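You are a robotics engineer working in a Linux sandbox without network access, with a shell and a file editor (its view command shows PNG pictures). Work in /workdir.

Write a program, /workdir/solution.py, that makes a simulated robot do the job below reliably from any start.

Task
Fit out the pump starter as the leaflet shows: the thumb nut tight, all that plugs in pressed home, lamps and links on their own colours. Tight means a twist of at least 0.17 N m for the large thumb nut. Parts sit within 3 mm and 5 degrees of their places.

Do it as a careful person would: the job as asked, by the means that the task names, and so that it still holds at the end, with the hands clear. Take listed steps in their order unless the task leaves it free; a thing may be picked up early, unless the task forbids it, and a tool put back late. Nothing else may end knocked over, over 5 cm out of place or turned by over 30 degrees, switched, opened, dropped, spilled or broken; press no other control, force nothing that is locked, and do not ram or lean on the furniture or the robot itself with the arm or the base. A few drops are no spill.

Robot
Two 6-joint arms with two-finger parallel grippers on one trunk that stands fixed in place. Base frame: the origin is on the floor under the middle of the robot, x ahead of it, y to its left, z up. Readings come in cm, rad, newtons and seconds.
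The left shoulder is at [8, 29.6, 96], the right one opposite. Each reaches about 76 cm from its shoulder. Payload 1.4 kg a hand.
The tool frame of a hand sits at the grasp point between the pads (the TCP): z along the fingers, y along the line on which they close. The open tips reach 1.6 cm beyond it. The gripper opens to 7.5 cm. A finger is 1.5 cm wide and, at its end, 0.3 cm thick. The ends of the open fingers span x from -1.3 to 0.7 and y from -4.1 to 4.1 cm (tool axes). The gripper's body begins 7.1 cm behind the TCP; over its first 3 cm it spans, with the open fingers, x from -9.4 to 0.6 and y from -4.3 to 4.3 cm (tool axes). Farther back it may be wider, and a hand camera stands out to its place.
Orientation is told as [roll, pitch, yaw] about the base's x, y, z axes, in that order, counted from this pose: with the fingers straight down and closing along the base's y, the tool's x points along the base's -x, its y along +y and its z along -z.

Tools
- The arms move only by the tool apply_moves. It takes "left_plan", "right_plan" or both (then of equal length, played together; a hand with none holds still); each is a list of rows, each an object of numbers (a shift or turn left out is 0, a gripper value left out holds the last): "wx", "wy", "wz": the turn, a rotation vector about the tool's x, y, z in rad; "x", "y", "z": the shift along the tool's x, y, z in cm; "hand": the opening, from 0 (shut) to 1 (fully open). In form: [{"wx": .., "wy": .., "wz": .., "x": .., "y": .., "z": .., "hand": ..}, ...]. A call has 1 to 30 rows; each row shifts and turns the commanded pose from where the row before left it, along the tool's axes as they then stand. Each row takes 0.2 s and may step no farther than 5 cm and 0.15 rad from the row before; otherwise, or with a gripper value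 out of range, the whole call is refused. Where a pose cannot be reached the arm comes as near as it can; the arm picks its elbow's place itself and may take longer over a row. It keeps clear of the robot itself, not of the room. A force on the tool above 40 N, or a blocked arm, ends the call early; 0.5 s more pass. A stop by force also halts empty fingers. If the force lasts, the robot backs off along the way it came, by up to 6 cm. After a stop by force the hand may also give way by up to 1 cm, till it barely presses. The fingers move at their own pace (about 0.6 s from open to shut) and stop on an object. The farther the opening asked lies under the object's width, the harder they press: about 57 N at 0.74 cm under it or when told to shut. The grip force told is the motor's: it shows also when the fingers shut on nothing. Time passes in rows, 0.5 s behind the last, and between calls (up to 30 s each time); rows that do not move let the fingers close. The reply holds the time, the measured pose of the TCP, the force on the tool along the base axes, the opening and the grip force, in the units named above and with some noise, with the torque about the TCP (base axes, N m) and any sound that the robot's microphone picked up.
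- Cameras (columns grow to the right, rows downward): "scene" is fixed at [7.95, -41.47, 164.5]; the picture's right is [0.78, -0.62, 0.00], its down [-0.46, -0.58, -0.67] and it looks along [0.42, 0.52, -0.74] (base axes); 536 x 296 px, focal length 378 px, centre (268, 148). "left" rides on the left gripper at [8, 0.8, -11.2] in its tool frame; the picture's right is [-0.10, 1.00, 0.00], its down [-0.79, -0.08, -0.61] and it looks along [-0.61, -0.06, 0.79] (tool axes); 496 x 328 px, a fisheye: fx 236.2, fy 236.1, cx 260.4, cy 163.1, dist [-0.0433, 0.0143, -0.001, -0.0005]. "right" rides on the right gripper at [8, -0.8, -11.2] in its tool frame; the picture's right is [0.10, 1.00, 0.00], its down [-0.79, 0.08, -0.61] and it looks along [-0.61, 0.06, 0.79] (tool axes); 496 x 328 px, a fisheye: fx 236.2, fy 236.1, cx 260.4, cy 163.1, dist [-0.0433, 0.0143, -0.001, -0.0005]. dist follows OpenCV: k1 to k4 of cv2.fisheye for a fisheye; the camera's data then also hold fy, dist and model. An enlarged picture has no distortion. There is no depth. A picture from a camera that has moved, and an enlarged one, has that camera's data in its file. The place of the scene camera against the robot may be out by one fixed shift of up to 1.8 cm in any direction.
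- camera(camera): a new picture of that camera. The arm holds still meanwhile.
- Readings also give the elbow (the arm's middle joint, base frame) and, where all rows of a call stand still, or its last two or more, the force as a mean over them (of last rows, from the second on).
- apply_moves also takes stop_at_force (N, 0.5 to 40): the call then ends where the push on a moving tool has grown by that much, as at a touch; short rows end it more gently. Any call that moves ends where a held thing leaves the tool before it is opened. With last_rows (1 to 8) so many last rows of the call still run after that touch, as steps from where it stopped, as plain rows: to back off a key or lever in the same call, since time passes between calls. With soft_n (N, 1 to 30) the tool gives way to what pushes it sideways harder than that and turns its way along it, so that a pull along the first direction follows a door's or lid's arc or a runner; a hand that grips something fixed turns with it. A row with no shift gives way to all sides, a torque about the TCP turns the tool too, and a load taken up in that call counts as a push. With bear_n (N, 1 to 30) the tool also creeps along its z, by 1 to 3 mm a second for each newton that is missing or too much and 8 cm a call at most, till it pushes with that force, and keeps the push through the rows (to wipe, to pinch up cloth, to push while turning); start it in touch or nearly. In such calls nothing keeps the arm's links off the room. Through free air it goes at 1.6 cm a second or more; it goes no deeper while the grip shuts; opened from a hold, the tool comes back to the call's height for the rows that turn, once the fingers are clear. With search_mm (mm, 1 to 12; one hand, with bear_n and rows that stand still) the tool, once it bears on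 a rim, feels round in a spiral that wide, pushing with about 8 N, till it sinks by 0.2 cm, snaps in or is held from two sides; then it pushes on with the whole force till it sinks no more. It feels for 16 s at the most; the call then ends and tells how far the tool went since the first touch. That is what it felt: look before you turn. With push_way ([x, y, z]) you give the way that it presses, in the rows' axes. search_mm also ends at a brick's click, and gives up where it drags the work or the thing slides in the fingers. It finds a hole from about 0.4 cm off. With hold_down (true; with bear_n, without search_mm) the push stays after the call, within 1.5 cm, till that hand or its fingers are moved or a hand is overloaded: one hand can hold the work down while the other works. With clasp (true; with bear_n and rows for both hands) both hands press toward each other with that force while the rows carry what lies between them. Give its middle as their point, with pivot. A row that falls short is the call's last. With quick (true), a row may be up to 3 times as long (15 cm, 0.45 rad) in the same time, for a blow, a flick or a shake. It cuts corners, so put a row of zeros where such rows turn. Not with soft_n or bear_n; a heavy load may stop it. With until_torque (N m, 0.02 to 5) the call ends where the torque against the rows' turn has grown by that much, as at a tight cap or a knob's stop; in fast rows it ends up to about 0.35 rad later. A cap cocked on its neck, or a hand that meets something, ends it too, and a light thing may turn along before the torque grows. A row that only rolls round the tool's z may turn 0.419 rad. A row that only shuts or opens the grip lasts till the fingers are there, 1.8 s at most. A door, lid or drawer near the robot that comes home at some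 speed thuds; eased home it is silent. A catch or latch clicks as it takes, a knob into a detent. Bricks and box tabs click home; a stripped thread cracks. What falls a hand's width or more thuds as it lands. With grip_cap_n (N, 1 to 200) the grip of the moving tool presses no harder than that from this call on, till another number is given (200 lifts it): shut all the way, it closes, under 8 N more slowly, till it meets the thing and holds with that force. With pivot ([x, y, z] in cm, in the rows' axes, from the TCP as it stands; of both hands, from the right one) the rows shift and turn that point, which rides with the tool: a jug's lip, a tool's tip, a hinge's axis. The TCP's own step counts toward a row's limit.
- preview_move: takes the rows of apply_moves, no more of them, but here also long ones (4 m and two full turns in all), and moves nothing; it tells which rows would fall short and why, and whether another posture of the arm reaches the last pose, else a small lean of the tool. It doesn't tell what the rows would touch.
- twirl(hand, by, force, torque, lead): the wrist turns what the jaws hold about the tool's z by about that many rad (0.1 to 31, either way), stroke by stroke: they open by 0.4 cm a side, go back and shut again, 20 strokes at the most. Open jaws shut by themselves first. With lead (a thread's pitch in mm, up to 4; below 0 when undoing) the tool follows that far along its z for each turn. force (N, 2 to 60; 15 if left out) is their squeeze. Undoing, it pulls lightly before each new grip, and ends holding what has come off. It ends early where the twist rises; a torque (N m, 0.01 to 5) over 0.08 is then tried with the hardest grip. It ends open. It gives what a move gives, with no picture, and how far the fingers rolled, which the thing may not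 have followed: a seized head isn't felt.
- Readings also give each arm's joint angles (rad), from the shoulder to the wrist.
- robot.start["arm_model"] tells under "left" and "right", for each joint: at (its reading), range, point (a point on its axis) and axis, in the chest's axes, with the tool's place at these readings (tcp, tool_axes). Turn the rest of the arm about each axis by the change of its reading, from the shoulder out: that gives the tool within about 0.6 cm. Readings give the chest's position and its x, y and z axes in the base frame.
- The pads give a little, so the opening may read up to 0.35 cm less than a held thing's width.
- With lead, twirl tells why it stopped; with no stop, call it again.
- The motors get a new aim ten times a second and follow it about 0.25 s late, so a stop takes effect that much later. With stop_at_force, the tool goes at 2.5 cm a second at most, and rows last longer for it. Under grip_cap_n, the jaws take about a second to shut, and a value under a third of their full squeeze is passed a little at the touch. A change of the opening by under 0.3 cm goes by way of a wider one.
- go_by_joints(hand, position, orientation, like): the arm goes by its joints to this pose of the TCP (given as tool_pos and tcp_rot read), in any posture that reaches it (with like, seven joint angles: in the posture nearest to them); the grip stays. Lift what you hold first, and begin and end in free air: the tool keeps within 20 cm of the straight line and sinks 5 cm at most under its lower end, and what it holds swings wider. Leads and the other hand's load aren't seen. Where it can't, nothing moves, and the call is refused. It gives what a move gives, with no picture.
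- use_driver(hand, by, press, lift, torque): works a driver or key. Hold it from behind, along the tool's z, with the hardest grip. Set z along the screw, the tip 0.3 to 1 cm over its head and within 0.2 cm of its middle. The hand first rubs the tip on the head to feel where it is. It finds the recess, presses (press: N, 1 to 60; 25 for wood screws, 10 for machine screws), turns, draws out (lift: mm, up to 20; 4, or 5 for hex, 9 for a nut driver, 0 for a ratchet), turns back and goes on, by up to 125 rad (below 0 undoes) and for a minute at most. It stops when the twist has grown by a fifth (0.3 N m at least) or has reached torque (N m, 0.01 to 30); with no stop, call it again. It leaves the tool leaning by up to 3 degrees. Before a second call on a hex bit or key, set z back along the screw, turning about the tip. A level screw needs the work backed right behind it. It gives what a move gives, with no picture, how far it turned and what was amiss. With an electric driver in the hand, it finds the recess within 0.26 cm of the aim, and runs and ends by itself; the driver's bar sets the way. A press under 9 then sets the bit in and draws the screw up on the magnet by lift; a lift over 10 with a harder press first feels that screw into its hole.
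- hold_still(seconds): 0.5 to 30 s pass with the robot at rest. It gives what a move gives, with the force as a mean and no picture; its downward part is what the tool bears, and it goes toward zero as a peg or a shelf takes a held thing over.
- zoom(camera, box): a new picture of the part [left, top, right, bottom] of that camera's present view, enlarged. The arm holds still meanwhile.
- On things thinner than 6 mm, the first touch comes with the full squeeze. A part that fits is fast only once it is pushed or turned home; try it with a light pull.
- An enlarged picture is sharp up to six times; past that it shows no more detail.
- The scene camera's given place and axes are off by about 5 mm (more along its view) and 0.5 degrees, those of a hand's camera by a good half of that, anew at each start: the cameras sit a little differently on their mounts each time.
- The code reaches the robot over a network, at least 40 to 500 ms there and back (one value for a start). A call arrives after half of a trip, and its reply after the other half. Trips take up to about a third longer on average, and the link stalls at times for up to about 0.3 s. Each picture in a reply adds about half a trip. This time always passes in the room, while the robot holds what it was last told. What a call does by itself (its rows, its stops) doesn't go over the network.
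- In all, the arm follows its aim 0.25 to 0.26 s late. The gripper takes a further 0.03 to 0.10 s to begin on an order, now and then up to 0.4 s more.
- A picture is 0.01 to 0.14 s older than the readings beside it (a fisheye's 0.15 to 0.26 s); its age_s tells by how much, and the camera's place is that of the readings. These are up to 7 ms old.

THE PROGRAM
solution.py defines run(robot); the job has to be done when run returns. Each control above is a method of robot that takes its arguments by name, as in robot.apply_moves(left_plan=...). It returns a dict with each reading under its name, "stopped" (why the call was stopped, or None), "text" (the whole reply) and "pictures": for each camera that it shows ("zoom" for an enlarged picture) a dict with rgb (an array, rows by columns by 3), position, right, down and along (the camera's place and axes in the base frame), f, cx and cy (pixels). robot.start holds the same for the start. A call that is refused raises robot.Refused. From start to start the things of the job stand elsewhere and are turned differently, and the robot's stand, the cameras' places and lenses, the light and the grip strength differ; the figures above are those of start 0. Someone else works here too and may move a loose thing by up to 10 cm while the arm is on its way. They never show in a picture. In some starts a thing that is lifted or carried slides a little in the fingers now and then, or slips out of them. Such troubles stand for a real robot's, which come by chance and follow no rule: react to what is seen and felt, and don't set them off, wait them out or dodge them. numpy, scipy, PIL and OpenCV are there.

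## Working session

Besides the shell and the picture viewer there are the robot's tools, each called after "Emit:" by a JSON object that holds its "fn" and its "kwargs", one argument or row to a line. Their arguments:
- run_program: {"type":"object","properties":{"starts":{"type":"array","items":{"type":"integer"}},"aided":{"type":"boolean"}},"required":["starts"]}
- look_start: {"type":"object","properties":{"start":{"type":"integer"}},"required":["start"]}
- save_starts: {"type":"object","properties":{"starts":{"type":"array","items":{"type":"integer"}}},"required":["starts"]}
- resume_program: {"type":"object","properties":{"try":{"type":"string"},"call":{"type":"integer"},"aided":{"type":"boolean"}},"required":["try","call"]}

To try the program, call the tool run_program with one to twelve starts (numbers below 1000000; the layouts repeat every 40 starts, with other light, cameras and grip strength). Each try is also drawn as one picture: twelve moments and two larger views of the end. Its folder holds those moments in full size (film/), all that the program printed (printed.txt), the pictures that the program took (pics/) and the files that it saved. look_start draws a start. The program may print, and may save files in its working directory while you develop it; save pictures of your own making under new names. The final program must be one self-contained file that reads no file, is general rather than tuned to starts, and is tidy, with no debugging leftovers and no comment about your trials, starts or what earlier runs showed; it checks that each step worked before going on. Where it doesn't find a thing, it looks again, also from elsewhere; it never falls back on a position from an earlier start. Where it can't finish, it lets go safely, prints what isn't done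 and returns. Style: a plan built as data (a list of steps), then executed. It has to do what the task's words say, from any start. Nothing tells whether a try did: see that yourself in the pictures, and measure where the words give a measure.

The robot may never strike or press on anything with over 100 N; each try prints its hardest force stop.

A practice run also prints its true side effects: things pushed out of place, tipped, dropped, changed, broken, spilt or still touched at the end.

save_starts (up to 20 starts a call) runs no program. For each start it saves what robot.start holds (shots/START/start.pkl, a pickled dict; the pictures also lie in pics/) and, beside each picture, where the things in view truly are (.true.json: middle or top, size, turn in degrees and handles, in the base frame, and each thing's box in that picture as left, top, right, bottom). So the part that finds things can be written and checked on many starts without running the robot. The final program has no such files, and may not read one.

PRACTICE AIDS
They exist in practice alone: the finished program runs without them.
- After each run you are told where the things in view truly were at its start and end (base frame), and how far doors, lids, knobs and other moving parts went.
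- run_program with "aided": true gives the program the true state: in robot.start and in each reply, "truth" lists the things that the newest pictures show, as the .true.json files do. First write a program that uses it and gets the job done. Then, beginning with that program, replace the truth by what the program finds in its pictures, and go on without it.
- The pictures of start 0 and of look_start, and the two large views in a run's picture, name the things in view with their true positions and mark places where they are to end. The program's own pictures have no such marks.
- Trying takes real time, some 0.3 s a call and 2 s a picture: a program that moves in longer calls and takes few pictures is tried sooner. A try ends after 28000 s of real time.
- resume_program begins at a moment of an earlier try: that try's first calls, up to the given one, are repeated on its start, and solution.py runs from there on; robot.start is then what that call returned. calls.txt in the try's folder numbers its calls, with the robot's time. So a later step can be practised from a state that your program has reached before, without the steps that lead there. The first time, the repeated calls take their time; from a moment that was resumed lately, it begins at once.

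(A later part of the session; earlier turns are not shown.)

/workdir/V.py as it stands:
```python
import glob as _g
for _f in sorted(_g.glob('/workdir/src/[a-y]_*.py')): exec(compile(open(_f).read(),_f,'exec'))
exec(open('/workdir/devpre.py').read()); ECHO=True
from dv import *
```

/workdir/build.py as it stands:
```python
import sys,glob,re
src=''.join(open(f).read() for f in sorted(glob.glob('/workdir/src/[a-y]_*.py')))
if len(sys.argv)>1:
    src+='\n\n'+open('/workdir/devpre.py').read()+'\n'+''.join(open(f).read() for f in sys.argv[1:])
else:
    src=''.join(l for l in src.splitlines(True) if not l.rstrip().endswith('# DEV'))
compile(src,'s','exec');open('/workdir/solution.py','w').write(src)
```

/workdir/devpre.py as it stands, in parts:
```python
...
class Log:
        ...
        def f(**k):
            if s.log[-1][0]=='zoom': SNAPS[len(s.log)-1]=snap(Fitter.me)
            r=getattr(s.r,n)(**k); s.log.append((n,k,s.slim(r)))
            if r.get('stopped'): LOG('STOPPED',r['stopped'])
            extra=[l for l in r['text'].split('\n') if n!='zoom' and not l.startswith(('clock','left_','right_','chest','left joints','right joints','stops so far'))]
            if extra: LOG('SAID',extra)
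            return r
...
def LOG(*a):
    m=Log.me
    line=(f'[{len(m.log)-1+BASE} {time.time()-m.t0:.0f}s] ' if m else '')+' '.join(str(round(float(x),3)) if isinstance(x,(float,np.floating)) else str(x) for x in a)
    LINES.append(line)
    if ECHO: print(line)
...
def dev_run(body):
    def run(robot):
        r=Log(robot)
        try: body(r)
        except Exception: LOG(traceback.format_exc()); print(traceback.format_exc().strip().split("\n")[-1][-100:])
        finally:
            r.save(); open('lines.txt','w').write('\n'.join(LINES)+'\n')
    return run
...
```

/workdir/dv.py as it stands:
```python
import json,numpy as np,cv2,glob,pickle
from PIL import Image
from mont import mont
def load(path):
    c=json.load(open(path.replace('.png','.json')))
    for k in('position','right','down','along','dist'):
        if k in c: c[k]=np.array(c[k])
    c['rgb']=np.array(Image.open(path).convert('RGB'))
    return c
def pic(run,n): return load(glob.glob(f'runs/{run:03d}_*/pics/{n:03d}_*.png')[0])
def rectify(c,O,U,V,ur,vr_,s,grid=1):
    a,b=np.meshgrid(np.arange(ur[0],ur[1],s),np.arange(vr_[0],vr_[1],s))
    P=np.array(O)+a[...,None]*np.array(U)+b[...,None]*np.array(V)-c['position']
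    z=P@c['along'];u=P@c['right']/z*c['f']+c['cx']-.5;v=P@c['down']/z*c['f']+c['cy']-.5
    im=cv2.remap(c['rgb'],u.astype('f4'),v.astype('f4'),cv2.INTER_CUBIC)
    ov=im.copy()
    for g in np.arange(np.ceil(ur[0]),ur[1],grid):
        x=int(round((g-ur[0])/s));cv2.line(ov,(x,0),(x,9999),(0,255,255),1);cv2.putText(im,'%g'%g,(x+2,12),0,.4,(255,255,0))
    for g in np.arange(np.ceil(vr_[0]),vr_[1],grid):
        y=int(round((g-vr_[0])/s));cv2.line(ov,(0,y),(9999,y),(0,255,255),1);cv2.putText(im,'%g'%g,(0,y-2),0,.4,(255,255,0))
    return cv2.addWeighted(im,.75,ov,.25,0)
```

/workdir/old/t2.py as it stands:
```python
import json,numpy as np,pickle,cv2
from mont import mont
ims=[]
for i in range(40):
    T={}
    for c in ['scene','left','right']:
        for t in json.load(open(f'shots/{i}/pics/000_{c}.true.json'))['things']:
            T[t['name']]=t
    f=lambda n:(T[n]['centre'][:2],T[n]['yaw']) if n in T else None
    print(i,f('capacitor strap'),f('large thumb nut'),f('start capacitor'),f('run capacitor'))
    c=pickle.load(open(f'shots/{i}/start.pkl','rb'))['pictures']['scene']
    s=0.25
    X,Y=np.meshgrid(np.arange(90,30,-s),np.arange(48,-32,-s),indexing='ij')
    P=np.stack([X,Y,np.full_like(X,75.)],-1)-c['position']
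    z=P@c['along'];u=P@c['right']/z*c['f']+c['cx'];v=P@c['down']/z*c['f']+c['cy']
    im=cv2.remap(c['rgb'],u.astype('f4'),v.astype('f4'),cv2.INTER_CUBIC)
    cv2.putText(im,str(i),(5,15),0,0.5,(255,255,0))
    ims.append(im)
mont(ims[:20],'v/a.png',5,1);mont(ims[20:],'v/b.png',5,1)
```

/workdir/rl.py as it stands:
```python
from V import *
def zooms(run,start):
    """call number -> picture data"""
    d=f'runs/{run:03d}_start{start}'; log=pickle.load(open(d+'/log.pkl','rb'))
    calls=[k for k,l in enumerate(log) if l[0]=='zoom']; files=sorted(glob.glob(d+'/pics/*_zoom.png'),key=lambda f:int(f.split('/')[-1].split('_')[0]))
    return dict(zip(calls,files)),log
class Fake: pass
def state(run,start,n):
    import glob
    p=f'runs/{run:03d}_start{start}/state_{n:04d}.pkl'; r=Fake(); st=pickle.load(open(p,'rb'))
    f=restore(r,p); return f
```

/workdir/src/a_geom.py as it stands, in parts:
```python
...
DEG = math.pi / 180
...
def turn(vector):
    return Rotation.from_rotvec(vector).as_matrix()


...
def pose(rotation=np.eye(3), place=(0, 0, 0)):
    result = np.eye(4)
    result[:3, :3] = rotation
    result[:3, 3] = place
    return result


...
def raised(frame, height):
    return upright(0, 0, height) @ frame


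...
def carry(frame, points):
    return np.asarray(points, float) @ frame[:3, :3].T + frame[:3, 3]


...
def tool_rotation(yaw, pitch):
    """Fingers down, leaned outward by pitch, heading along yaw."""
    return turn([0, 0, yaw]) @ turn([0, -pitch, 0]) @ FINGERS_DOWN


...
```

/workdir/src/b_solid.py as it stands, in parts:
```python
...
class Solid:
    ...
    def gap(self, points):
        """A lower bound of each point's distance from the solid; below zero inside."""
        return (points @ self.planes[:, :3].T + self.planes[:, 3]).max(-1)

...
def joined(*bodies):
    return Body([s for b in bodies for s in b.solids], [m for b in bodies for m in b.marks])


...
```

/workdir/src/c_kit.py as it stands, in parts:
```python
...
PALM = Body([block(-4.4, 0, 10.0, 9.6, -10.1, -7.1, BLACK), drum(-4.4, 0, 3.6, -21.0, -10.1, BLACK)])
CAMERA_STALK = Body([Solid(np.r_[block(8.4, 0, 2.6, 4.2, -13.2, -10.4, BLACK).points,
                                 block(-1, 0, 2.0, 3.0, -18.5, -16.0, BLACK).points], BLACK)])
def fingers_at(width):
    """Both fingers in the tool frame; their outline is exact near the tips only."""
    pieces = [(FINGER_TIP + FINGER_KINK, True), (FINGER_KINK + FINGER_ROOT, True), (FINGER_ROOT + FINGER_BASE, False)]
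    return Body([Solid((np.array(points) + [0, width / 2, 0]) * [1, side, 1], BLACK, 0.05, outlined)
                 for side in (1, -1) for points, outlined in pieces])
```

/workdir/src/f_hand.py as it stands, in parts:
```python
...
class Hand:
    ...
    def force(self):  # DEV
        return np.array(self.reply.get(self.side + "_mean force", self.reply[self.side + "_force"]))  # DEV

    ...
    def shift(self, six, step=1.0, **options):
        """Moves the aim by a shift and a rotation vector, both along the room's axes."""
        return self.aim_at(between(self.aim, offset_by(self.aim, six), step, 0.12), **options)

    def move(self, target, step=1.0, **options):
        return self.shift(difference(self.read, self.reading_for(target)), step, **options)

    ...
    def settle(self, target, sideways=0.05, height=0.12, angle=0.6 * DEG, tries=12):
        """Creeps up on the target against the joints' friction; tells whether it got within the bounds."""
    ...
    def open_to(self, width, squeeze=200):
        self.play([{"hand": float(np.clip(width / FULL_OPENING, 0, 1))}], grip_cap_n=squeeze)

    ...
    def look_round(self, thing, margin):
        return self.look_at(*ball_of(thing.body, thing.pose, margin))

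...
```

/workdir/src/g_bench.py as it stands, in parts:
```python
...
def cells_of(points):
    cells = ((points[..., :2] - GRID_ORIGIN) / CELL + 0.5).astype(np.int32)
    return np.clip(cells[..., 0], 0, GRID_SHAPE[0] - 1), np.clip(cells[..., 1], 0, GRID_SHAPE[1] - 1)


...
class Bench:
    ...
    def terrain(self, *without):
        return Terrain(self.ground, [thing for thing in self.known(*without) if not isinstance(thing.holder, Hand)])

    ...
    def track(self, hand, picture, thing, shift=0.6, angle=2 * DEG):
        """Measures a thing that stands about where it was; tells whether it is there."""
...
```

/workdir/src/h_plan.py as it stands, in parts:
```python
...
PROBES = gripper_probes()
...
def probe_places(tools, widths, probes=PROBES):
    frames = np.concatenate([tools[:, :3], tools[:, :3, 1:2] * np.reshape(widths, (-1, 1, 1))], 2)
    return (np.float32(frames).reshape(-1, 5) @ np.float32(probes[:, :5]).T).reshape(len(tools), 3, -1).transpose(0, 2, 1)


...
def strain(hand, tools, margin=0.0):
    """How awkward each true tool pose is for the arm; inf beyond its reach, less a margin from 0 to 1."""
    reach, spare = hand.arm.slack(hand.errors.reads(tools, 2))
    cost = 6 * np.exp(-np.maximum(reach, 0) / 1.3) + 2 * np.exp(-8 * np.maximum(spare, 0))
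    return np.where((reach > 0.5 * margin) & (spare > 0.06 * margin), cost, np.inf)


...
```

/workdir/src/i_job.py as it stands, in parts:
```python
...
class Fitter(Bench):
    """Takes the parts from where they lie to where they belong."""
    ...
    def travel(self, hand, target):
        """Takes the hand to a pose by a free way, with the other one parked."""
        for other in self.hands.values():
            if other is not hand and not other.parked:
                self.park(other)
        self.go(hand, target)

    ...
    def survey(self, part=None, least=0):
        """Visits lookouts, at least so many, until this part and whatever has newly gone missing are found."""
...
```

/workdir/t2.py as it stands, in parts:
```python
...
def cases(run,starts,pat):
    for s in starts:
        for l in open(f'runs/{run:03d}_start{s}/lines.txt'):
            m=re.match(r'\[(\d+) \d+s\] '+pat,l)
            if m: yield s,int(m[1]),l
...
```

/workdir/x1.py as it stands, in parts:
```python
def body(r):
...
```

```bash
cd /workdir && cat > t7.py <<'E'
from t2 import *
import V,sys; V.ECHO=False
run=int(sys.argv[1])
for s in map(int,sys.argv[2:]):
  log=pickle.load(open(f'runs/{run:03d}_start{s}/log.pkl','rb')); L=open(f'runs/{run:03d}_start{s}/lines.txt').read().split('\n'); seen=[]
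  for i,l in enumerate(L):
    m=re.match(r'\[(\d+) \d+s\] TROUBLE (.*) the fingers do not get',l)
    if not m: continue
    n=int(m[1]); name=m[2]; f=state(run,s,n); side=[k for k in log[n][1] if k.endswith('_plan')][0][:-5]; h=f.hands[side]; p=f.things[name]; T=h.pose
    if seen.count(name)>1: continue
    seen.append(name)
    F=np.array(log[n][2][side+'_force']); tq=100*np.array(log[n][2][side+'_torque']); r0=np.cross(F,tq)/(F@F)
    print(s,n,name,re.sub(' +',' ',L[i-1][L[i-1].index('['+'',5):])[:24],'part',p.pose[:3,3].round(1),p.pose[2,2].round(1),'tool',T[:3,3].round(1),'up in tool',T[2,:3].round(2),'F',F.round(0),'r0',(r0@T[:3,:3]).round(1))
    ter=f.terrain(p); pts=probe_places(T[None],h.width)[0]; above=pts[:,2]-ter.layers[cells_of(pts)][:,2]; k=above.argmin()
    g=np.min([s_.gap(carry(inv(p.pose),pts)) for s_ in p.body.solids],0); print('     nearest',PROBES[k,:3].round(1),pts[k].round(1),above[k].round(2),' part gap',g.min().round(2),PROBES[g.argmin(),:3].round(1))
E
OMP_NUM_THREADS=1 python t7.py 21 62 63
```

```text
62 207 red lamp [-0.01 0.279 0.573 0.003 part [42.3 11.  76. ] -0.1 tool [40.1 12.4 77.3] up in tool [ 0.65  0.   -0.76] F [-3.  2.  5.] r0 [0.2 2.5 0. ]
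     nearest [-0.6 -0.2  1.5] [41.4 13.7 75.8] 0.78  part gap 0.53 [-0.6  0.   1.5]
62 237 red lamp [-0.26 -0.129 0.573 0.00 part [41.2  9.3 76. ] -0.1 tool [38.9 10.5 77.3] up in tool [ 0.65  0.   -0.76] F [-1. -0.  2.] r0 [-0.4  1.9  0.6]
     nearest [-0.6 -0.2  1.5] [40.3 11.6 75.8] 0.78  part gap 0.51 [-0.6 -0.   1.5]
63 337 start capacitor [-0.01 -0.028 0.841 -0.  part [58.3 27.  75.9] 0.0 tool [60.9 22.8 77.2] up in tool [-0.25  0.26 -0.93] F [-5.  1. 10.] r0 [-0.5 -3.1  0.2]
     nearest [-0.6 -0.2  1.5] [59.3 20.6 75.1] -0.01  part gap 0.58 [-0.6 -0.   1.5]
63 360 start capacitor [ 0.029 -0.072 0.846 0.0 part [58.3 27.  75.9] 0.0 tool [61.  22.7 77.2] up in tool [-0.17  0.26 -0.95] F [-7.  1. 14.] r0 [-0.2 -2.2  0.3]
     nearest [-0.6 -0.2  1.5] [59.3 20.7 75.1] -0.06  part gap 0.56 [-0.6 -0.   1.5]
63 484 second fuse carrier [-0.246 0.063 1.92 0.062 part [45.1 21.3 75.2] -0.2 tool [43.  19.  77.6] up in tool [ 0.74 -0.04 -0.67] F [-1. -0.  2.] r0 [ 0.5 -1.   0.4]
     nearest [-8.4  2.9 -7.1] [40.2  7.2 76. ] 1.99  part gap 0.43 [-0.6  0.   1.5]
63 504 second fuse carrier [ 0.177 -0.165 1.26 0.02 part [45.1 21.3 75.2] -0.2 tool [43.4 18.8 76.9] up in tool [ 0.72 -0.   -0.69] F [-13.   5.  31.] r0 [-7.6  1.6 -6.8]
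     nearest [-0.6  0.2  1.5] [46.  17.6 75.5] 1.51  part gap 0.17 [ 0.5 -0.   1.5]
63 678 yellow lamp [ 0.161 -0.031 0.498 0.0 part [46.4  3.  74.9] -0.1 tool [44.7  1.5 76.2] up in tool [ 0.65  0.01 -0.76] F [-0.  0.  9.] r0 [-7.3 -2.7 -6. ]
     nearest [-0.6 -0.2  1.5] [44.   3.1 74.7] 0.7  part gap 0.58 [ 0.5 -0.   1.5]
63 701 yellow lamp [ 0.046 0.054 0.479 0.01 part [46.4  3.1 74.9] -0.1 tool [44.5  1.6 76.2] up in tool [ 0.65  0.   -0.76] F [-1.  2.  9.] r0 [-9.  -3.  -7.1]
     nearest [-0.6 -0.2  1.5] [43.9  3.3 74.7] 0.69  part gap 0.69 [0.2 0.  1.3]
```

```bash
cd /workdir && cat > x2.py <<'E'
def body(r):
    f=Fitter(r); f.survey(least=2); h=f.hands['left']
    cases=[(0,0,0,4),(0,25,0,4),(0,38,0,4),(0,45,0,4),(0,55,0,4),(0,70,0,4),(0,-20,0,4),(90,30,0,4),(90,55,0,4),(45,45,0,4),(45,60,0,4),(0,45,0,1),(-45,45,0,4)]
    for roll,tilt,_,width in cases:
        R=tool_rotation(-15*DEG,tilt*DEG)@turn([0,0,roll*DEG])
        h.open_to(width)
        pts=np.concatenate([s.points for s in joined(fingers_at(h.width),PALM,CAMERA_STALK).solids])
        T=pose(R,(47.5,12,f.level-(pts@R[2]).min()+2.2))
        if not np.isfinite(strain(h,T[None])[0]): LOG('CAL skip',roll,tilt); continue
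        f.travel(h,raised(T,2.5)); h.settle(T,.3,.3,2*DEG)
        f.track(h,h.look_round(f.board,0),f.board)
        z0=h.read[2,3]; hist=[]
        for k in range(30):
            h.shift(np.array([0,0,-.2,0,0,0])); hist.append((round(float((pts@h.pose[2,:3]).min()+h.pose[2,3]-f.level),2),round(float(h.force[2]),1)))
            if len(hist)>5 and hist[-6][0]-hist[-1][0]<.3: break
        F=h.force; tq=100*np.array(h.reply['left_torque']); r0=np.cross(F,tq)/(F@F)
        ok=f.track(h,h.look_round(f.board,0),f.board); z=pts@h.pose[2,:3]+h.pose[2,3]-f.level
        LOG('CAL',roll,tilt,width,'up',h.pose[2,:3].round(2),'tcp',round(h.pose[2,3]-f.level,2),'low',z.min().round(2),pts[z.argmin()].round(1),ok,'r0',(r0@h.pose[:3,:3]).round(1),hist[-7::2])
        h.move(raised(h.pose,6))
run=dev_run(body)
E
python build.py x2.py
```

```text
(no output)
```

Emit:
{"fn": "run_program", "kwargs": {
  "starts": [63]
}}

```text
start 63: the program ran to its end; ended at 339 s after 334 calls; force stops 0; side effects: none; picture: runs/022_start63/film.png
truly, at the start (base frame, cm): start capacitor middle [71.6, 24.6, 77.6], turned -100.0 degrees; run capacitor middle [62.8, 28.9, 77.6], turned -105.0 degrees; fuse carrier middle [54.2, 32.9, 76.5], turned -119.0 degrees; plug-in relay middle [47.4, 36.7, 76.7], turned -119.0 degrees; fuse carrier middle [51.4, 28.0, 76.5], turned -119.0 degrees; plug-in relay middle [44.6, 31.8, 76.7], turned -119.0 degrees; red pilot lamp middle [46.9, -13.4, 76.3], turned -111.0 degrees; red link plug middle [39.6, -15.6, 76.2], turned -111.0 degrees; yellow pilot lamp middle [45.3, -17.5, 76.3], turned -111.0 degrees; yellow link plug middle [42.9, -7.0, 76.2], turned -111.0 degrees; green pilot lamp middle [48.4, -9.3, 76.3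], turned -111.0 degrees; blue link plug middle [41.2, -11.3, 76.2], turned -111.0 degrees; large thumb nut middle [63.3, -16.6, 74.7], turned -53.0 degrees; brown mailer left front ear middle [41.8, -39.5, 74.1], turned to -0.0 degrees (shut 90.0, open 0.0); brown mailer front wall middle [41.7, -51.0, 74.1], turned to 0.0 degrees (shut 90.0, open 0.0); fuse block middle [49.7, 32.2, 74.7], turned -119.0 degrees
truly, at the end (base frame, cm): start capacitor middle [71.6, 24.6, 77.6], turned -100.0 degrees; run capacitor middle [62.8, 28.9, 77.6], turned -105.0 degrees; capacitor strap middle [69.9, -15.2, 76.0], turned -83.0 degrees; fuse carrier middle [54.2, 32.9, 76.5], turned -119.0 degrees; plug-in relay middle [47.4, 36.7, 76.7], turned -119.0 degrees; fuse carrier middle [51.4, 28.0, 76.5], turned -119.0 degrees; plug-in relay middle [44.6, 31.8, 76.7], turned -119.0 degrees; red pilot lamp middle [46.9, -13.4, 76.3], turned -111.0 degrees; red link plug middle [39.6, -15.6, 76.2], turned -111.0 degrees; yellow pilot lamp middle [45.3, -17.5, 76.3], turned -111.0 degrees; yellow link plug middle [42.9, -7.0, 76.2], turned -111.0 degrees; green pilot lamp middle [48.4, -9.3, 76.3], turned -111.0 degrees; blue link plug middle [41.2, -11.3, 76.2], turned -111.0 degrees; large thumb nut middle [63.3, -16.6, 74.7], turned -53.0 degrees; fuse block middle [49.7, 32.2, 74.7], turned -119.0 degrees; lamp block middle [44.0, -12.4, 74.7], turned -111.0 degrees
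truly, parts that move: brown mailer left front ear turns from 90 (shut) to 0 (open) degrees: -0 at the start, -0 to -0 on the way, -0 at the end; brown mailer front wall turns from 90 (shut) to 0 (open) degrees: 0 at the start, 0 to 0 on the way, 0 at the end; brown mailer left inner wall turns from 90 (shut) to 0 (open) degrees: 0 at the start, 0 to 0 on the way, 0 at the end
```

```bash
cd /workdir && W=220 ./L 22 63 'CAL|STOP'
```

```text
[47] CAL 0 0 4 up [-.01 -. -1.] tcp 1.58 low .07 [.5 2.2 1.5] True r0 [.8 1. -.2] [(.59, .9), (.16, 1.1), (.11, 3.1), (.08, 4.5)]
[75] CAL 0 25 4 up [-.43 . -.9] tcp 1.66 low .09 [.5 -2.2 1.5] True r0 [1.1 -1.6 -.4] [(.53, .7), (.09, 1.7), (.05, 5.0), (.02, 8.0)]
[98] CAL 0 38 4 up [-.61 .01 -.79] tcp 1.6 low .09 [.5 -2.2 1.5] True r0 [1.3 -1.4 -.5] [(.52, 1.1), (.12, 1.1), (.09, 5.2), (.05, 8.7)]
[122] CAL 0 45 4 up [-.71 . -.7] tcp 1.48 low .07 [.5 -2.2 1.5] True r0 [1.1 -2.1 -.6] [(.38, .7), (.13, 1.3), (.09, 6.9), (.05, 10.0)]
[154] CAL 0 55 4 up [-.84 .01 -.55] tcp 1.31 low -1.1 [9.7 -2.1 -10.4] True r0 [7.3 -.1 -4.6] [(-.67, 5.3), (-.91, 8.9), (-.98, 13.9), (-1.02, 18.9)]
[183] CAL 0 70 4 up [-.93 . -.36] tcp 4.43 low -.87 [9.7 -2.1 -10.4] True r0 [9.4 .3 -11.] [(-.46, 2.1), (-.81, 2.6), (-.93, 8.2), (-.96, 16.9)]
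[185] CAL skip 0 -20
[211] CAL 90 30 4 up [.02 .51 -.86] tcp 2.51 low .07 [-.6 -2.2 1.5] True r0 [-.7 -2.5 -.1] [(.38, 1.6), (.09, 3.2), (.06, 4.8), (.03, 8.3)]
[235] CAL 90 55 4 up [.01 .83 -.56] tcp 2.76 low .06 [-.6 -2.2 1.5] True r0 [-1.2 -.9 -.5] [(.43, 1.9), (.1, 2.7), (.09, 5.3), (.04, 5.6)]
[260] CAL 45 45 4 up [-.51 .51 -.7] tcp 2.49 low .07 [.5 -2.2 1.5] True r0 [.9 -2.3 -.7] [(.41, 1.4), (.13, 2.4), (.08, 5.2), (.05, 10.6)]
[283] CAL 45 60 4 up [-.62 .62 -.49] tcp 2.48 low .07 [.5 -2.2 1.5] True r0 [.1 -2. -.8] [(.64, 2.2), (.19, 2.2), (.1, 3.4), (.04, 7.1)]
[309] CAL 0 45 1 up [-.71 -. -.71] tcp 1.47 low .06 [.5 .7 1.5] True r0 [.5 .6 -.] [(.45, 1.1), (.12, 2.1), (.08, 6.0), (.05, 10.8)]
[333] CAL -45 45 4 up [-.5 -.51 -.7] tcp 2.5 low .06 [.5 2.3 1.5] True r0 [.4 2.6 -.3] [(.44, 1.6), (.11, 1.5), (.08, 5.7), (.03, 10.3)]
```

```bash
cd /workdir && ls && wc -l src/*.py && cat build.py && cat x0.py && cat src/j_run.py
```

```text
L
V.py
board_poses.pkl
build.py
bundle.pkl
bundle.py
colfit.py
devlib.py
devpre.py
dims.json
dv.py
e1.py
e2.py
e3.py
e4.py
e5.py
ed.py
err.pkl
fingfit.py
kin.py
models.py
mont.py
o1.txt
o2.txt
old
p0.txt
p1.txt
pics
plot.py
replay.py
resnap.py
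rl.py
runs
shots
solution.py
src
src_020
start0
t1.py
t2.py
t3.py
t4.py
t5.py
t6.py
t7.py
t_arm.py
t_block.py
t_err.py
t_find.py
t_log.py
t_mem.py
t_off.py
t_plan.py
t_plan2.py
t_plan3.py
t_plan4.py
t_plan5.py
t_stiff.py
t_stiff2.py
t_strap.py
t_tab.py
v
x0.py
x1.py
x2.py
x3.py
   134 src/a_geom.py
    35 src/a_mat.py
   110 src/b_solid.py
   172 src/c_kit.py
   331 src/d_vision.py
   139 src/e_arm.py
   166 src/f_hand.py
   246 src/g_bench.py
   282 src/h_plan.py
   461 src/i_job.py
    34 src/j_run.py
  2110 total
import sys,glob,re
src=''.join(open(f).read() for f in sorted(glob.glob('/workdir/src/[a-y]_*.py')))
if len(sys.argv)>1:
    src+='\n\n'+open('/workdir/devpre.py').read()+'\n'+''.join(open(f).read() for f in sys.argv[1:])
else:
    src=''.join(l for l in src.splitlines(True) if not l.rstrip().endswith('# DEV'))
compile(src,'s','exec');open('/workdir/solution.py','w').write(src)
run=dev_run(run)
# ---------------------------------------------------------------- the plan

Step = namedtuple("Step", "action part")
PLAN = [
    Step(Fitter.stand, "run capacitor"),
    Step(Fitter.stand, "start capacitor"),
    Step(Fitter.cover, "strap"),
    Step(Fitter.screw, "thumb nut"),
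    Step(Fitter.plug, "first fuse carrier"),
    Step(Fitter.plug, "second fuse carrier"),
    Step(Fitter.plug, "first relay"),
    Step(Fitter.plug, "second relay"),
    Step(Fitter.plug, "green lamp"),
    Step(Fitter.plug, "yellow lamp"),
    Step(Fitter.plug, "red lamp"),
    Step(Fitter.plug, "blue link"),
    Step(Fitter.plug, "yellow link"),
    Step(Fitter.plug, "red link"),
]


def run(robot):
    fitter, to_do = Fitter(robot), list(PLAN)
    try:
        fitter.survey(least=4)
        while to_do:
            fitter.carry_out(to_do[0])
            to_do.pop(0)
            CHECK(fitter, "done")  # DEV
    except (Trouble, robot.Refused) as trouble:
        print(f"Giving up ({trouble}). Not done: " + ", ".join(step.part for step in to_do))
    for hand in fitter.hands.values():
        with contextlib.suppress(Trouble, robot.Refused):
            fitter.park(hand)
```

```bash
cd /workdir && cat src/i_job.py
```

```text
# ---------------------------------------------------------------- handling the parts

LOOKOUT_HEIGHT, LOOKOUT_PITCH = 12.0, 22 * DEG
GIVE = 0.045
ATTEMPTS = 6
NUT_OPENING, LIGHT_GRIP, MOST_STROKES = 4.2, 20, 45
FREE_TWIST, SAFE_TWIST = 0.1, 0.25
NEAR_MISSES = [(0, 0), (-0.17, 0), (0.17, 0), (0, 0), (-0.1, 0.13), (0.1, -0.13), (-0.32, 0), (0.32, 0),
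               (-0.1, -0.13), (0.1, 0.13)]


def top_of(thing):
    return points_of(thing.body, thing.pose)[:, 2].max()


def grip_doubt(part, shift, angle):
    """The covariance of a held part that may have slid by so much between the pads."""
    return doubt_about(inv(part.local), shift * np.array([1, 0.2, 1]), angle * np.array([0.1, 1, 0.1]))


class Fitter(Bench):
    """Takes the parts from where they lie to where they belong."""
    unfound = frozenset()

    def travel(self, hand, target):
        """Takes the hand to a pose by a free way, with the other one parked."""
        for other in self.hands.values():
            if other is not hand and not other.parked:
                self.park(other)
        self.go(hand, target)

    def go(self, hand, target):
        loads = [carry(part.local, skin(part.body, 0.8)) for part in self.riders(hand)]
        probes = np.concatenate([PROBES] + [np.c_[load, np.tile([1, 0, 0], (len(load), 1))] for load in loads])
        if hand.follow(find_path(hand, self.terrain(), target, probes)):
            raise Trouble("the hand was stopped on its way")

    def park(self, hand):
        self.go(hand, pose(tool_rotation(0, 12 * DEG), hand.arm.base + [21, 0, 5]))
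        hand.parked = True

    def survey(self, part=None, least=0):
        """Visits lookouts, at least so many, until this part and whatever has newly gone missing are found."""
        for count, (side, x, y, yaw) in enumerate(LOOKOUTS):
            if count >= least and set(self.missing()) <= self.unfound and (part is None or part.pose is not None):
                return
            hand = self.hands[side]
            self.travel(hand, pose(tool_rotation(yaw * DEG, LOOKOUT_PITCH), (x, y, hand.arm.base[2] + LOOKOUT_HEIGHT)))
            if hand.mount is hand.told_mount:
                hand.find_mount()
            self.take_stock(hand)
        self.unfound = frozenset(self.missing())
        if self.board.pose is None:
            raise Trouble("the board is nowhere to be seen")
        if part is not None and part.pose is None:
            self.lose(part)
            raise Trouble("it is nowhere to be seen")

    def bare_spots(self, part, terrain):
        """Places on the table before the board that have room for the part, the best first."""
        middle = carry(self.board.pose, (-12, 0, 0))
        grid = np.stack(np.meshgrid(np.arange(-8, 5, 2.0), np.arange(-20, 21, 2.0), [0]), -1).reshape(-1, 3) + middle
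        bare = (terrain.layers[..., 0] < self.level + 0.1) & (self.table_area() > 0)
        room = cv2.distanceTransform(bare.astype(np.uint8), cv2.DIST_L2, 3)[cells_of(grid)] * CELL
        spots = []
        for index in np.argsort(0.15 * norm(grid - middle, axis=1) - np.minimum(room, 7)):
            if room[index] > radius_of(part.body) + 1 and all(norm(grid[index] - spot) > 5 for spot in spots):
                spots.append(grid[index])
        return spots[:3]

    def stopovers(self, part, terrain):
        """Poses in which the part may be left for a moment: on bare table, or laid across two empty sockets."""
        spots = self.bare_spots(part, terrain)[:1 if is_long(part) else 3]
        places = [upright(*spot) @ rest for spot in spots for rest in lying_poses(part, 8)]
        empty = [other.seat[:3, 3] for other in self.things.values()
                 if is_long(part) and isinstance(other, Part) and other.seat[2, 3] == SOCKET_TOP and not other.home]
        return places + [self.board.pose @ upright(*(a + b) / 2, math.atan2(a[0] - b[0], b[1] - a[1]))
                         for a, b in itertools.permutations(empty, 2) if b[1] > a[1] and norm(a - b) < 5.5]

    def route(self, part):
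        terrain = self.terrain(part)
        return Route(part, list(self.hands.values()), terrain, self.board.pose @ part.seat, self.stopovers(part, terrain))

    def measure(self, hand, picture, part, shift, angle):
        """Fits a part that lies about where it did; returns the fit's quality and the pose, level as before if that fits."""
        room, others = pose(part.pose[:3, :3].T), self.surroundings(hand, part)
        doubts = [doubt_about(room, shift, angle), doubt_about(room, 0.6, 12 * DEG)]
        fit, upset = fit_warily(picture, part.body, inv(hand.camera) @ part.pose, doubts, others)
        LOG("measure", part.name, round(fit.quality, 2), fit.count, upset, difference(part.pose, hand.camera @ fit.pose))  # DEV
        SHOW([picture], part.body, fit, others, part.name)  # DEV
        seen = hand.camera @ fit.pose
        return fit.quality, seen if upset else levelled(seen, raised(part.pose, seen[2, 3] - part.pose[2, 3])), upset

    def locate(self, hand, picture, part):
        """Measures a part that rests on another thing; tells whether it is there, or gives None if it may be hidden."""
        if not self.prominence(hand, picture, part):
            return None
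        quality, seen, upset = self.measure(hand, picture, part, [0.3, 0.3, 0.1], np.array([1, 1, 5]) * DEG)
        if quality > GOOD_FIT:
            part.local = inv(part.holder.pose) @ (seen if upset else levelled(seen, part.pose))
        return bool(quality > GOOD_FIT)

    def pinpoint(self, hand, part):
        """Measures the part from close above, together with what it lies on."""
        picture = hand.look_round(part, 4.0)
        found = self.track(hand, picture, part.holder or part)
        located = self.locate(hand, picture, part) if part.holder else None
        if not (found if located is None else located):
            raise Trouble("it is not where it was")

    def holds(self, part):
        return abs(part.holder.width - part.held_width) < 0.5

    def feel_grip(self, part):
        if not self.holds(part):
            raise Trouble("it has slipped from its hold")

    def inspect_grip(self, part, picture=None):
        """Measures how the part sits between the fingers, closely if need be; tells by how much it has slid."""
        self.feel_grip(part)
        hand, before = part.holder, part.local
        guess, others = inv(hand.mount) @ before, self.surroundings(hand, part)
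        doubts = [part.doubt + grip_doubt(part, shift, angle * DEG) for shift, angle in ((0.02, 0.3), (0.25, 6), (0.6, 20))]
        fit = picture and fit_surely(picture, part.body, guess, doubts[0], others, FINE)
        if not fit or fit.quality < 0.65:
            picture = hand.look_round(part, 0.8)
            fit, _ = fit_warily(picture, part.body, guess, doubts, others, FINE)
        LOG("grip", part.name, round(fit.quality, 2), fit.count, difference(before, hand.mount @ fit.pose))  # DEV
        SHOW([picture], part.body, fit, others, "grip")  # DEV
        if fit.quality > 0.35:
            part.local, part.doubt = hand.mount @ fit.pose, fit.doubt
        change = difference(before, part.local)
        return norm(change[:3]) + 2 * norm(change[3:])

    def sight(self, part, closely=False):
        """Measures the held part against what lies under it; tells by how much it has slid in the fingers."""
        self.feel_grip(part)
        hand, base = part.holder, self.nearest_base(part.pose)
        picture = hand.look_round(part, 5.5)
        if not self.track(hand, picture, base):
            self.track(hand, hand.look_round(base, 0), base, 1.5)
        return self.inspect_grip(part, None if closely else picture)

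    def viewpoint(self, hand, part, tool):
        """A pose over the tool's from which to look at the part, drawn back as far as reach demands."""
        above = raised(tool, top_of(part) + 5.5 - tool[2, 3])
        for pull in np.arange(0, 8, 0.5):
            drawn = upright(*(pull * unit(hand.arm.base[:2] - tool[:2, 3]))) @ above
            if strain(hand, drawn[None], 1)[0] < 1.2:
                return drawn
        return above

    def approach(self, part):
        """Brings a hand over the part, planning anew until the plan agrees with what the hand sees there."""
        route = move = planned = None
        for count in range(6):
            self.survey(part)
            if count < 2 or not near(part.pose, planned, 1.0, 8 * DEG):
                route, planned = self.route(part), part.pose
                move = route.taking()
                LOG("taking", part.name, move.cost, move.hand.side, len(route.stops), route.margin, six_of(part.pose @ move.stance))  # DEV
            hand, view = move.hand, self.viewpoint(move.hand, part, part.pose @ move.stance)
            if count and near(hand.pose, view, 3.5, 25 * DEG):
                return route, move
            self.travel(hand, view)
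            hand.open_to(FULL_OPENING)
            picture = hand.look_round(part, 11.0)
            self.review(hand, picture)
            if part.holder and part.pose is not None and self.locate(hand, picture, part) is False:
                self.lose(part)
                self.search_astray(hand, picture, part)
        raise Trouble("it does not stay in one place")

    def take(self, part, move):
        hand = move.hand

        def stance(height):
            return backed(part.pose @ move.stance, height)

        hand.open_to(min(move.opening + 0.4, FULL_OPENING))
        hover = max(top_of(part) + 2.2 - stance(0)[2, 3], 1.2)
        hand.settle(stance(hover), 0.3, 0.7, 2 * DEG)
        self.pinpoint(hand, part)
        hand.settle(stance(hover), 0.25, 0.7, 2 * DEG)
        hand.move(stance(0.9), 0.7)
        hand.settle(stance(0.5), 0.25, 0.5, 2 * DEG)
        self.pinpoint(hand, part)
        hand.settle(stance(0), 0.1, 0.1, 1 * DEG)
        LOG("settled", difference(stance(0), hand.pose))  # DEV
        if not near(hand.pose, stance(0), 0.45, 5 * DEG):
            raise Trouble("the fingers do not get round it")
        start = hand.pose
        hand.open_to(0)
        LOG("closed", hand.width, move.width, hand.reply[hand.side + "_grip_force"], difference(start, hand.pose))  # DEV
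        if abs(hand.width - move.width + 0.1) > 0.5:
            raise Trouble("the fingers did not close on it")
        part.last_rest, part.held_width = part.pose, hand.width
        part.holder, part.local = hand, inv(start) @ part.last_rest @ move.swivel
        loose = 3 if is_long(part) or part.astray else 1
        part.doubt = doubt_about(inv(part.local), 0.08 * loose, 0.7 * DEG * loose)
        hand.swing(0.15, 0.01)
        hand.move(raised(start, 3.0), 0.4)
        LOG("lifted", difference(start, hand.pose))  # DEV
        if hand.pose[2, 3] < start[2, 3] + 0.5 and self.holds(part):
            hand.move(start)
            self.release(part, part.last_rest)
            raise Trouble("it does not come away")
        self.inspect_grip(part)

    def bring(self, part, route):
        """Carries the held part to just above its next stop; returns that stop and the part's pose there."""
        for _ in range(3):
            stop, place = route.placing()
            self.travel(part.holder, raised(place, stop.lift + 2) @ inv(part.local))
            if self.sight(part) < 0.3:
                break
        return stop, place

    def lower(self, part, place, height):
        """Lines the part up over its place and lowers it to this height; returns the aim's lead in free air."""
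        hand = part.holder

        def entry(above):
            return upright(*(-above * hand.shoulder_way())) @ raised(place, height) @ inv(part.local)

        hand.settle(entry(0.6), 0.15, 0.25, 1.5 * DEG)
        self.sight(part, True)
        hand.settle(entry(0.3), 0.07, 0.15, 0.8 * DEG)
        LOG("lined up", difference(place, part.pose))  # DEV
        lead = difference(hand.read, hand.aim)
        hand.swing(place[2, 3] + height - 0.12 - part.pose[2, 3], 0.007)
        LOG("lowered", difference(place, part.pose))  # DEV
        return lead

    def press(self, part, place, lead, force):
        """Presses the part down along the line to its place; returns how far aside and how high it still is."""
        self.feel_grip(part)
        hand = part.holder
        base = offset_by(hand.reading_for(raised(place, part.pose[2, 3] - place[2, 3]) @ inv(part.local)), lead)
        hand.bear(base, (hand.read @ part.local)[:3, 3], -force * UP)
        LOG("press", force, difference(place, part.pose), hand.force, hand.reply[hand.side + "_torque"])  # DEV
        error = difference(place, part.pose)
        return norm(error[:2]), error[2]

    def release(self, part, frame):
        """Lets go of the part, which then lies at this pose, and lifts the hand clear of it."""
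        hand = part.holder
        hand.open_to(hand.width + 1.2)
        self.lodge(part, frame)
        start = hand.pose
        hand.swing(0.15, 0.01)
        hand.move(backed(start, 1.3), 0.6)
        hand.move(backed(start, max(top_of(part) + 3.5 - start[2, 3], 2.0)), 0.6)

    def lay(self, part, place):
        """Leaves the part at a stopover."""
        lead = self.lower(part, place, 0.05)
        self.press(part, place, lead, 2)
        part.holder.ease(lead)
        self.release(part, levelled(part.pose, place))

    def insert(self, part, place, forces, deep_enough):
        """Sets the held part into its seat, pressing ever harder while it finds its way; returns the aim's lead.

        After a miss it tries beside the place, mostly along the line of sight, where the camera judges worst.
        """
        hand = part.holder
        sight = unit((hand.camera - place)[:3, 3] * [1, 1, 0])
        for along, across in NEAR_MISSES:
            aim = pose(place=along * sight + across * np.cross(UP, sight)) @ place
            lead = self.lower(part, aim, part.travel - 0.05)
            for force in forces:
                aside, height = self.press(part, aim, lead, force)
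                blocked = height > part.travel - 0.35 and (aside > 0.45 or force > 7 and height > part.travel - 0.15)
                if blocked or aside > 0.9 or height + GIVE * force < deep_enough - 0.35 or "snap" in hand.reply["text"]:
                    break
            hand.ease(lead)
            self.sight(part)
            error = difference(place, part.pose)
            LOG("at", error)  # DEV
            if error[2] < deep_enough and norm(error[:2]) < 0.9:
                return lead
            part.doubt = part.doubt + grip_doubt(part, 0.1, 2 * DEG)
            hand.swing(0.2, 0.01)
            hand.move(raised(hand.pose, max(part.travel + 0.6 - error[2], 0.2)), 0.4)
        raise Trouble("it does not go into its place")

    def deliver(self, part):
        """Takes the part, by way of stopovers if need be, to just above its seat; returns its pose in the seat."""
        for _ in range(6):
            if isinstance(part.holder, Hand):
                route = self.route(part)
            else:
                route, move = self.approach(part)
                self.take(part, move)
                CHECK(self, "held")  # DEV
            stop, place = self.bring(part, route)
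            if stop is route.stops[0]:
                return place
            self.lay(part, place)
            CHECK(self, "laid")  # DEV
        raise Trouble("no grasp leads to its place")

    def is_over_seat(self, part, height):
        """Tells whether the part lies on the board in line with its seat, and no higher above it than this."""
        if part.holder is not self.board:
            return False
        error = inv(part.seat) @ part.local
        turned = abs(math.remainder(math.atan2(error[1, 0], error[0, 0]), 2 * math.pi / part.folds))
        return norm(error[:2, 3]) < 0.3 and error[2, 3] < height and max(turned, norm(error[:2, 2])) < 7 * DEG

    def confirm(self, hand, part, height):
        """Measures the part in its seat, from a second place if in doubt; raises Trouble if it is not seated."""
        expected = part.local
        for last in (False, True):
            part.local = expected
            picture = hand.look_round(part, 4.0)
            self.track(hand, picture, self.board)
            quality, seen, _ = self.measure(hand, picture, part, [0.1, 0.1, 0.3], 2 * DEG)
            part.local = inv(self.board.pose) @ seen
            LOG("confirm", part.name, quality, six_of(inv(part.seat) @ part.local))  # DEV
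            if quality > 0.4 and self.is_over_seat(part, height):
                return
            if not last:
                hand.move(raised(hand.pose, 3.0), 0.6)
        if quality <= 0.4:
            self.lose(part)
        raise Trouble("it does not sit in its place")

    def set_in(self, part, forces, deep_enough):
        self.survey(part)
        if not self.is_over_seat(part, 0.25):
            self.insert(part, self.deliver(part), forces, deep_enough)
            hand = part.holder
            self.release(part, self.board.pose @ part.seat)
            self.confirm(hand, part, 0.25)
        part.local, part.home = part.seat, True

    def stand(self, part):
        """Sets a capacitor down in its cup."""
        self.set_in(part, (1.5, 3, 5, 7.5, 10), 0.5)

    def cover(self, part):
        """Lays the strap over the studs."""
        self.set_in(part, (1.5, 3, 5, 7.5), 0.8)

    def plug(self, part):
        """Presses a part into its socket till it snaps home."""
        self.set_in(part, (2, 4, 8, 12, 16, 20, 25, 30), 0.3)

    def start_thread(self, nut):
        """Sets the nut on its stud and gives it its first turn."""
        self.deliver(nut)
        hand, seat = nut.holder, self.board.pose @ nut.seat
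        stroke = best_stroke(hand, self.terrain(nut), seat, present_grasp(nut), 0)
        LOG("first stroke", stroke.cost, len(stroke.places))  # DEV
        self.travel(hand, raised(stroke.places[0], nut.travel + 1.5) @ inv(nut.local))
        self.sight(nut)
        lead = self.insert(nut, stroke.places[0], (1.5, 3, 5), nut.travel - 0.17)
        height = difference(seat, nut.pose)[2]
        hand.wring([raised(place, height) @ inv(nut.local) for place in stroke.places], lead, 4)
        hand.ease(lead)
        self.release(nut, raised(seat, height))

    def gauge(self, hand, nut):
        """Measures how high the nut stands on its stud."""
        self.confirm(hand, nut, nut.travel + 0.2)
        height = nut.local[2, 3] - nut.seat[2, 3]
        nut.local = raised(nut.seat, height)
        return height

    def screw(self, nut):
        """Runs the nut down its thread stroke by stroke, till the twist shows that it is tight."""
        self.survey(nut)
        if not self.is_over_seat(nut, nut.travel + 0.2):
            self.start_thread(nut)
            CHECK(self, "threaded")  # DEV
        seat, terrain = self.board.pose @ nut.seat, self.terrain(nut)
        _, hand, grasp, places = min((best_stroke(hand, terrain, seat, grasps_of(nut), 1) for hand in self.hands.values()),
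                                     key=lambda stroke: stroke.cost)
        LOG("strokes", hand.side, len(places), six_of(grasp))  # DEV

        def tools(rise=0.0):
            return raised(places, nut.local[2, 3] - nut.seat[2, 3] + rise) @ grasp

        hand.open_to(NUT_OPENING)
        self.travel(hand, tools(2.0)[0])
        heights, twists = [], []
        for count in range(MOST_STROKES):
            if count % 3 == 0:
                hand.settle(tools()[0], 0.25, 0.3, 2 * DEG)
                heights.append(self.gauge(hand, nut))
            hand.settle(tools()[0], 0.15, 0.2, 2 * DEG)
            lead = difference(hand.read, hand.aim)
            hand.open_to(0, 200 if count > 5 else LIGHT_GRIP)
            if abs(hand.width - nut.pinches[0].width) > 0.4:
                raise Trouble("the fingers did not close on it")
            not_caught = len(heights) > 3 and heights[-1] > max(heights[0] - 0.08, 0.4)
            twists += [hand.wring(third, lead, 4 if not_caught else 0) for third in np.split(tools()[1:], 3)]
            LOG("stroke", count, hand.width, hand.reply[hand.side + "_grip_force"], twists[-3:])  # DEV
            hand.open_to(NUT_OPENING)
            if min(twists[-2:]) - min(np.median(twists), FREE_TWIST) > SAFE_TWIST:
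                hand.ease(lead)
                hand.move(raised(hand.pose, 3.0), 0.6)
                if self.gauge(hand, nut) > 0.2:
                    raise Trouble("it sticks on its thread")
                nut.home = True
                return
            hand.follow([tools(0.7)[-1], tools(0.8)[len(places) // 2], tools(0.6)[0]])
        raise Trouble("it does not get tight")

    def shed(self, part):
        """Lets go of the held part just above bare table, however it sits in the fingers."""
        hand, points = part.holder, points_of(part.body, part.local)
        tools = []
        for rotation in (hand.pose[:3, :3], tool_rotation(0, 15 * DEG)):
            depth = -(points @ rotation[2]).min() if self.holds(part) else norm(points, axis=1).max()
            tools += [pose(rotation, spot + (max(depth, FINGER_END) + 0.4) * UP)
                      for spot in self.bare_spots(part, self.terrain(part))]
        if not tools:
            raise Trouble("the table has no room for it")
        tool = tools[np.argmin(strain(hand, np.array(tools)))]
        self.travel(hand, raised(tool, 2.0))
        hand.settle(tool, 0.5, 0.3, 5 * DEG)
        hand.open_to(FULL_OPENING)
        self.lose(part)

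    def recover(self, part, keep=True):
        """After a mishap: frees and lifts the hand at work, and looks from there for what has got away."""
        for hand in self.hands.values():
            if hand.parked or hand.pose[2, 3] > hand.arm.base[2] + 6 and part.holder is not hand:
                continue
            hand.rest()
            if part.holder is hand and hand.width < 0.25:
                self.lose(part)
            if part.holder is not hand:
                hand.open_to(hand.width + 1.5)
            hand.move(raised(hand.pose, 4.0), 0.6)
            if part.holder is hand and not (keep and self.holds(part)):
                self.shed(part)
                hand.move(raised(hand.pose, 8.0))
            if keep and part.pose is None:
                hand.open_to(FULL_OPENING)
                self.review(hand, hand.look_at(np.r_[hand.pose[:2, 3], self.level], 14.0))

    def carry_out(self, step):
        """Does one step of the plan, with a few fresh starts if need be."""
        part = self.things[step.part]
        for attempt in range(ATTEMPTS):
            try:
                if attempt:
                    self.recover(part)
                return step.action(self, part)
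            except Trouble as trouble:
                print(f"{part.name}: {trouble}")
                LOG("TROUBLE", part.name, trouble)  # DEV
                CHECK(self, "trouble")  # DEV
        self.recover(part, keep=False)
        raise Trouble(f"the {part.name} could not be fitted")
```

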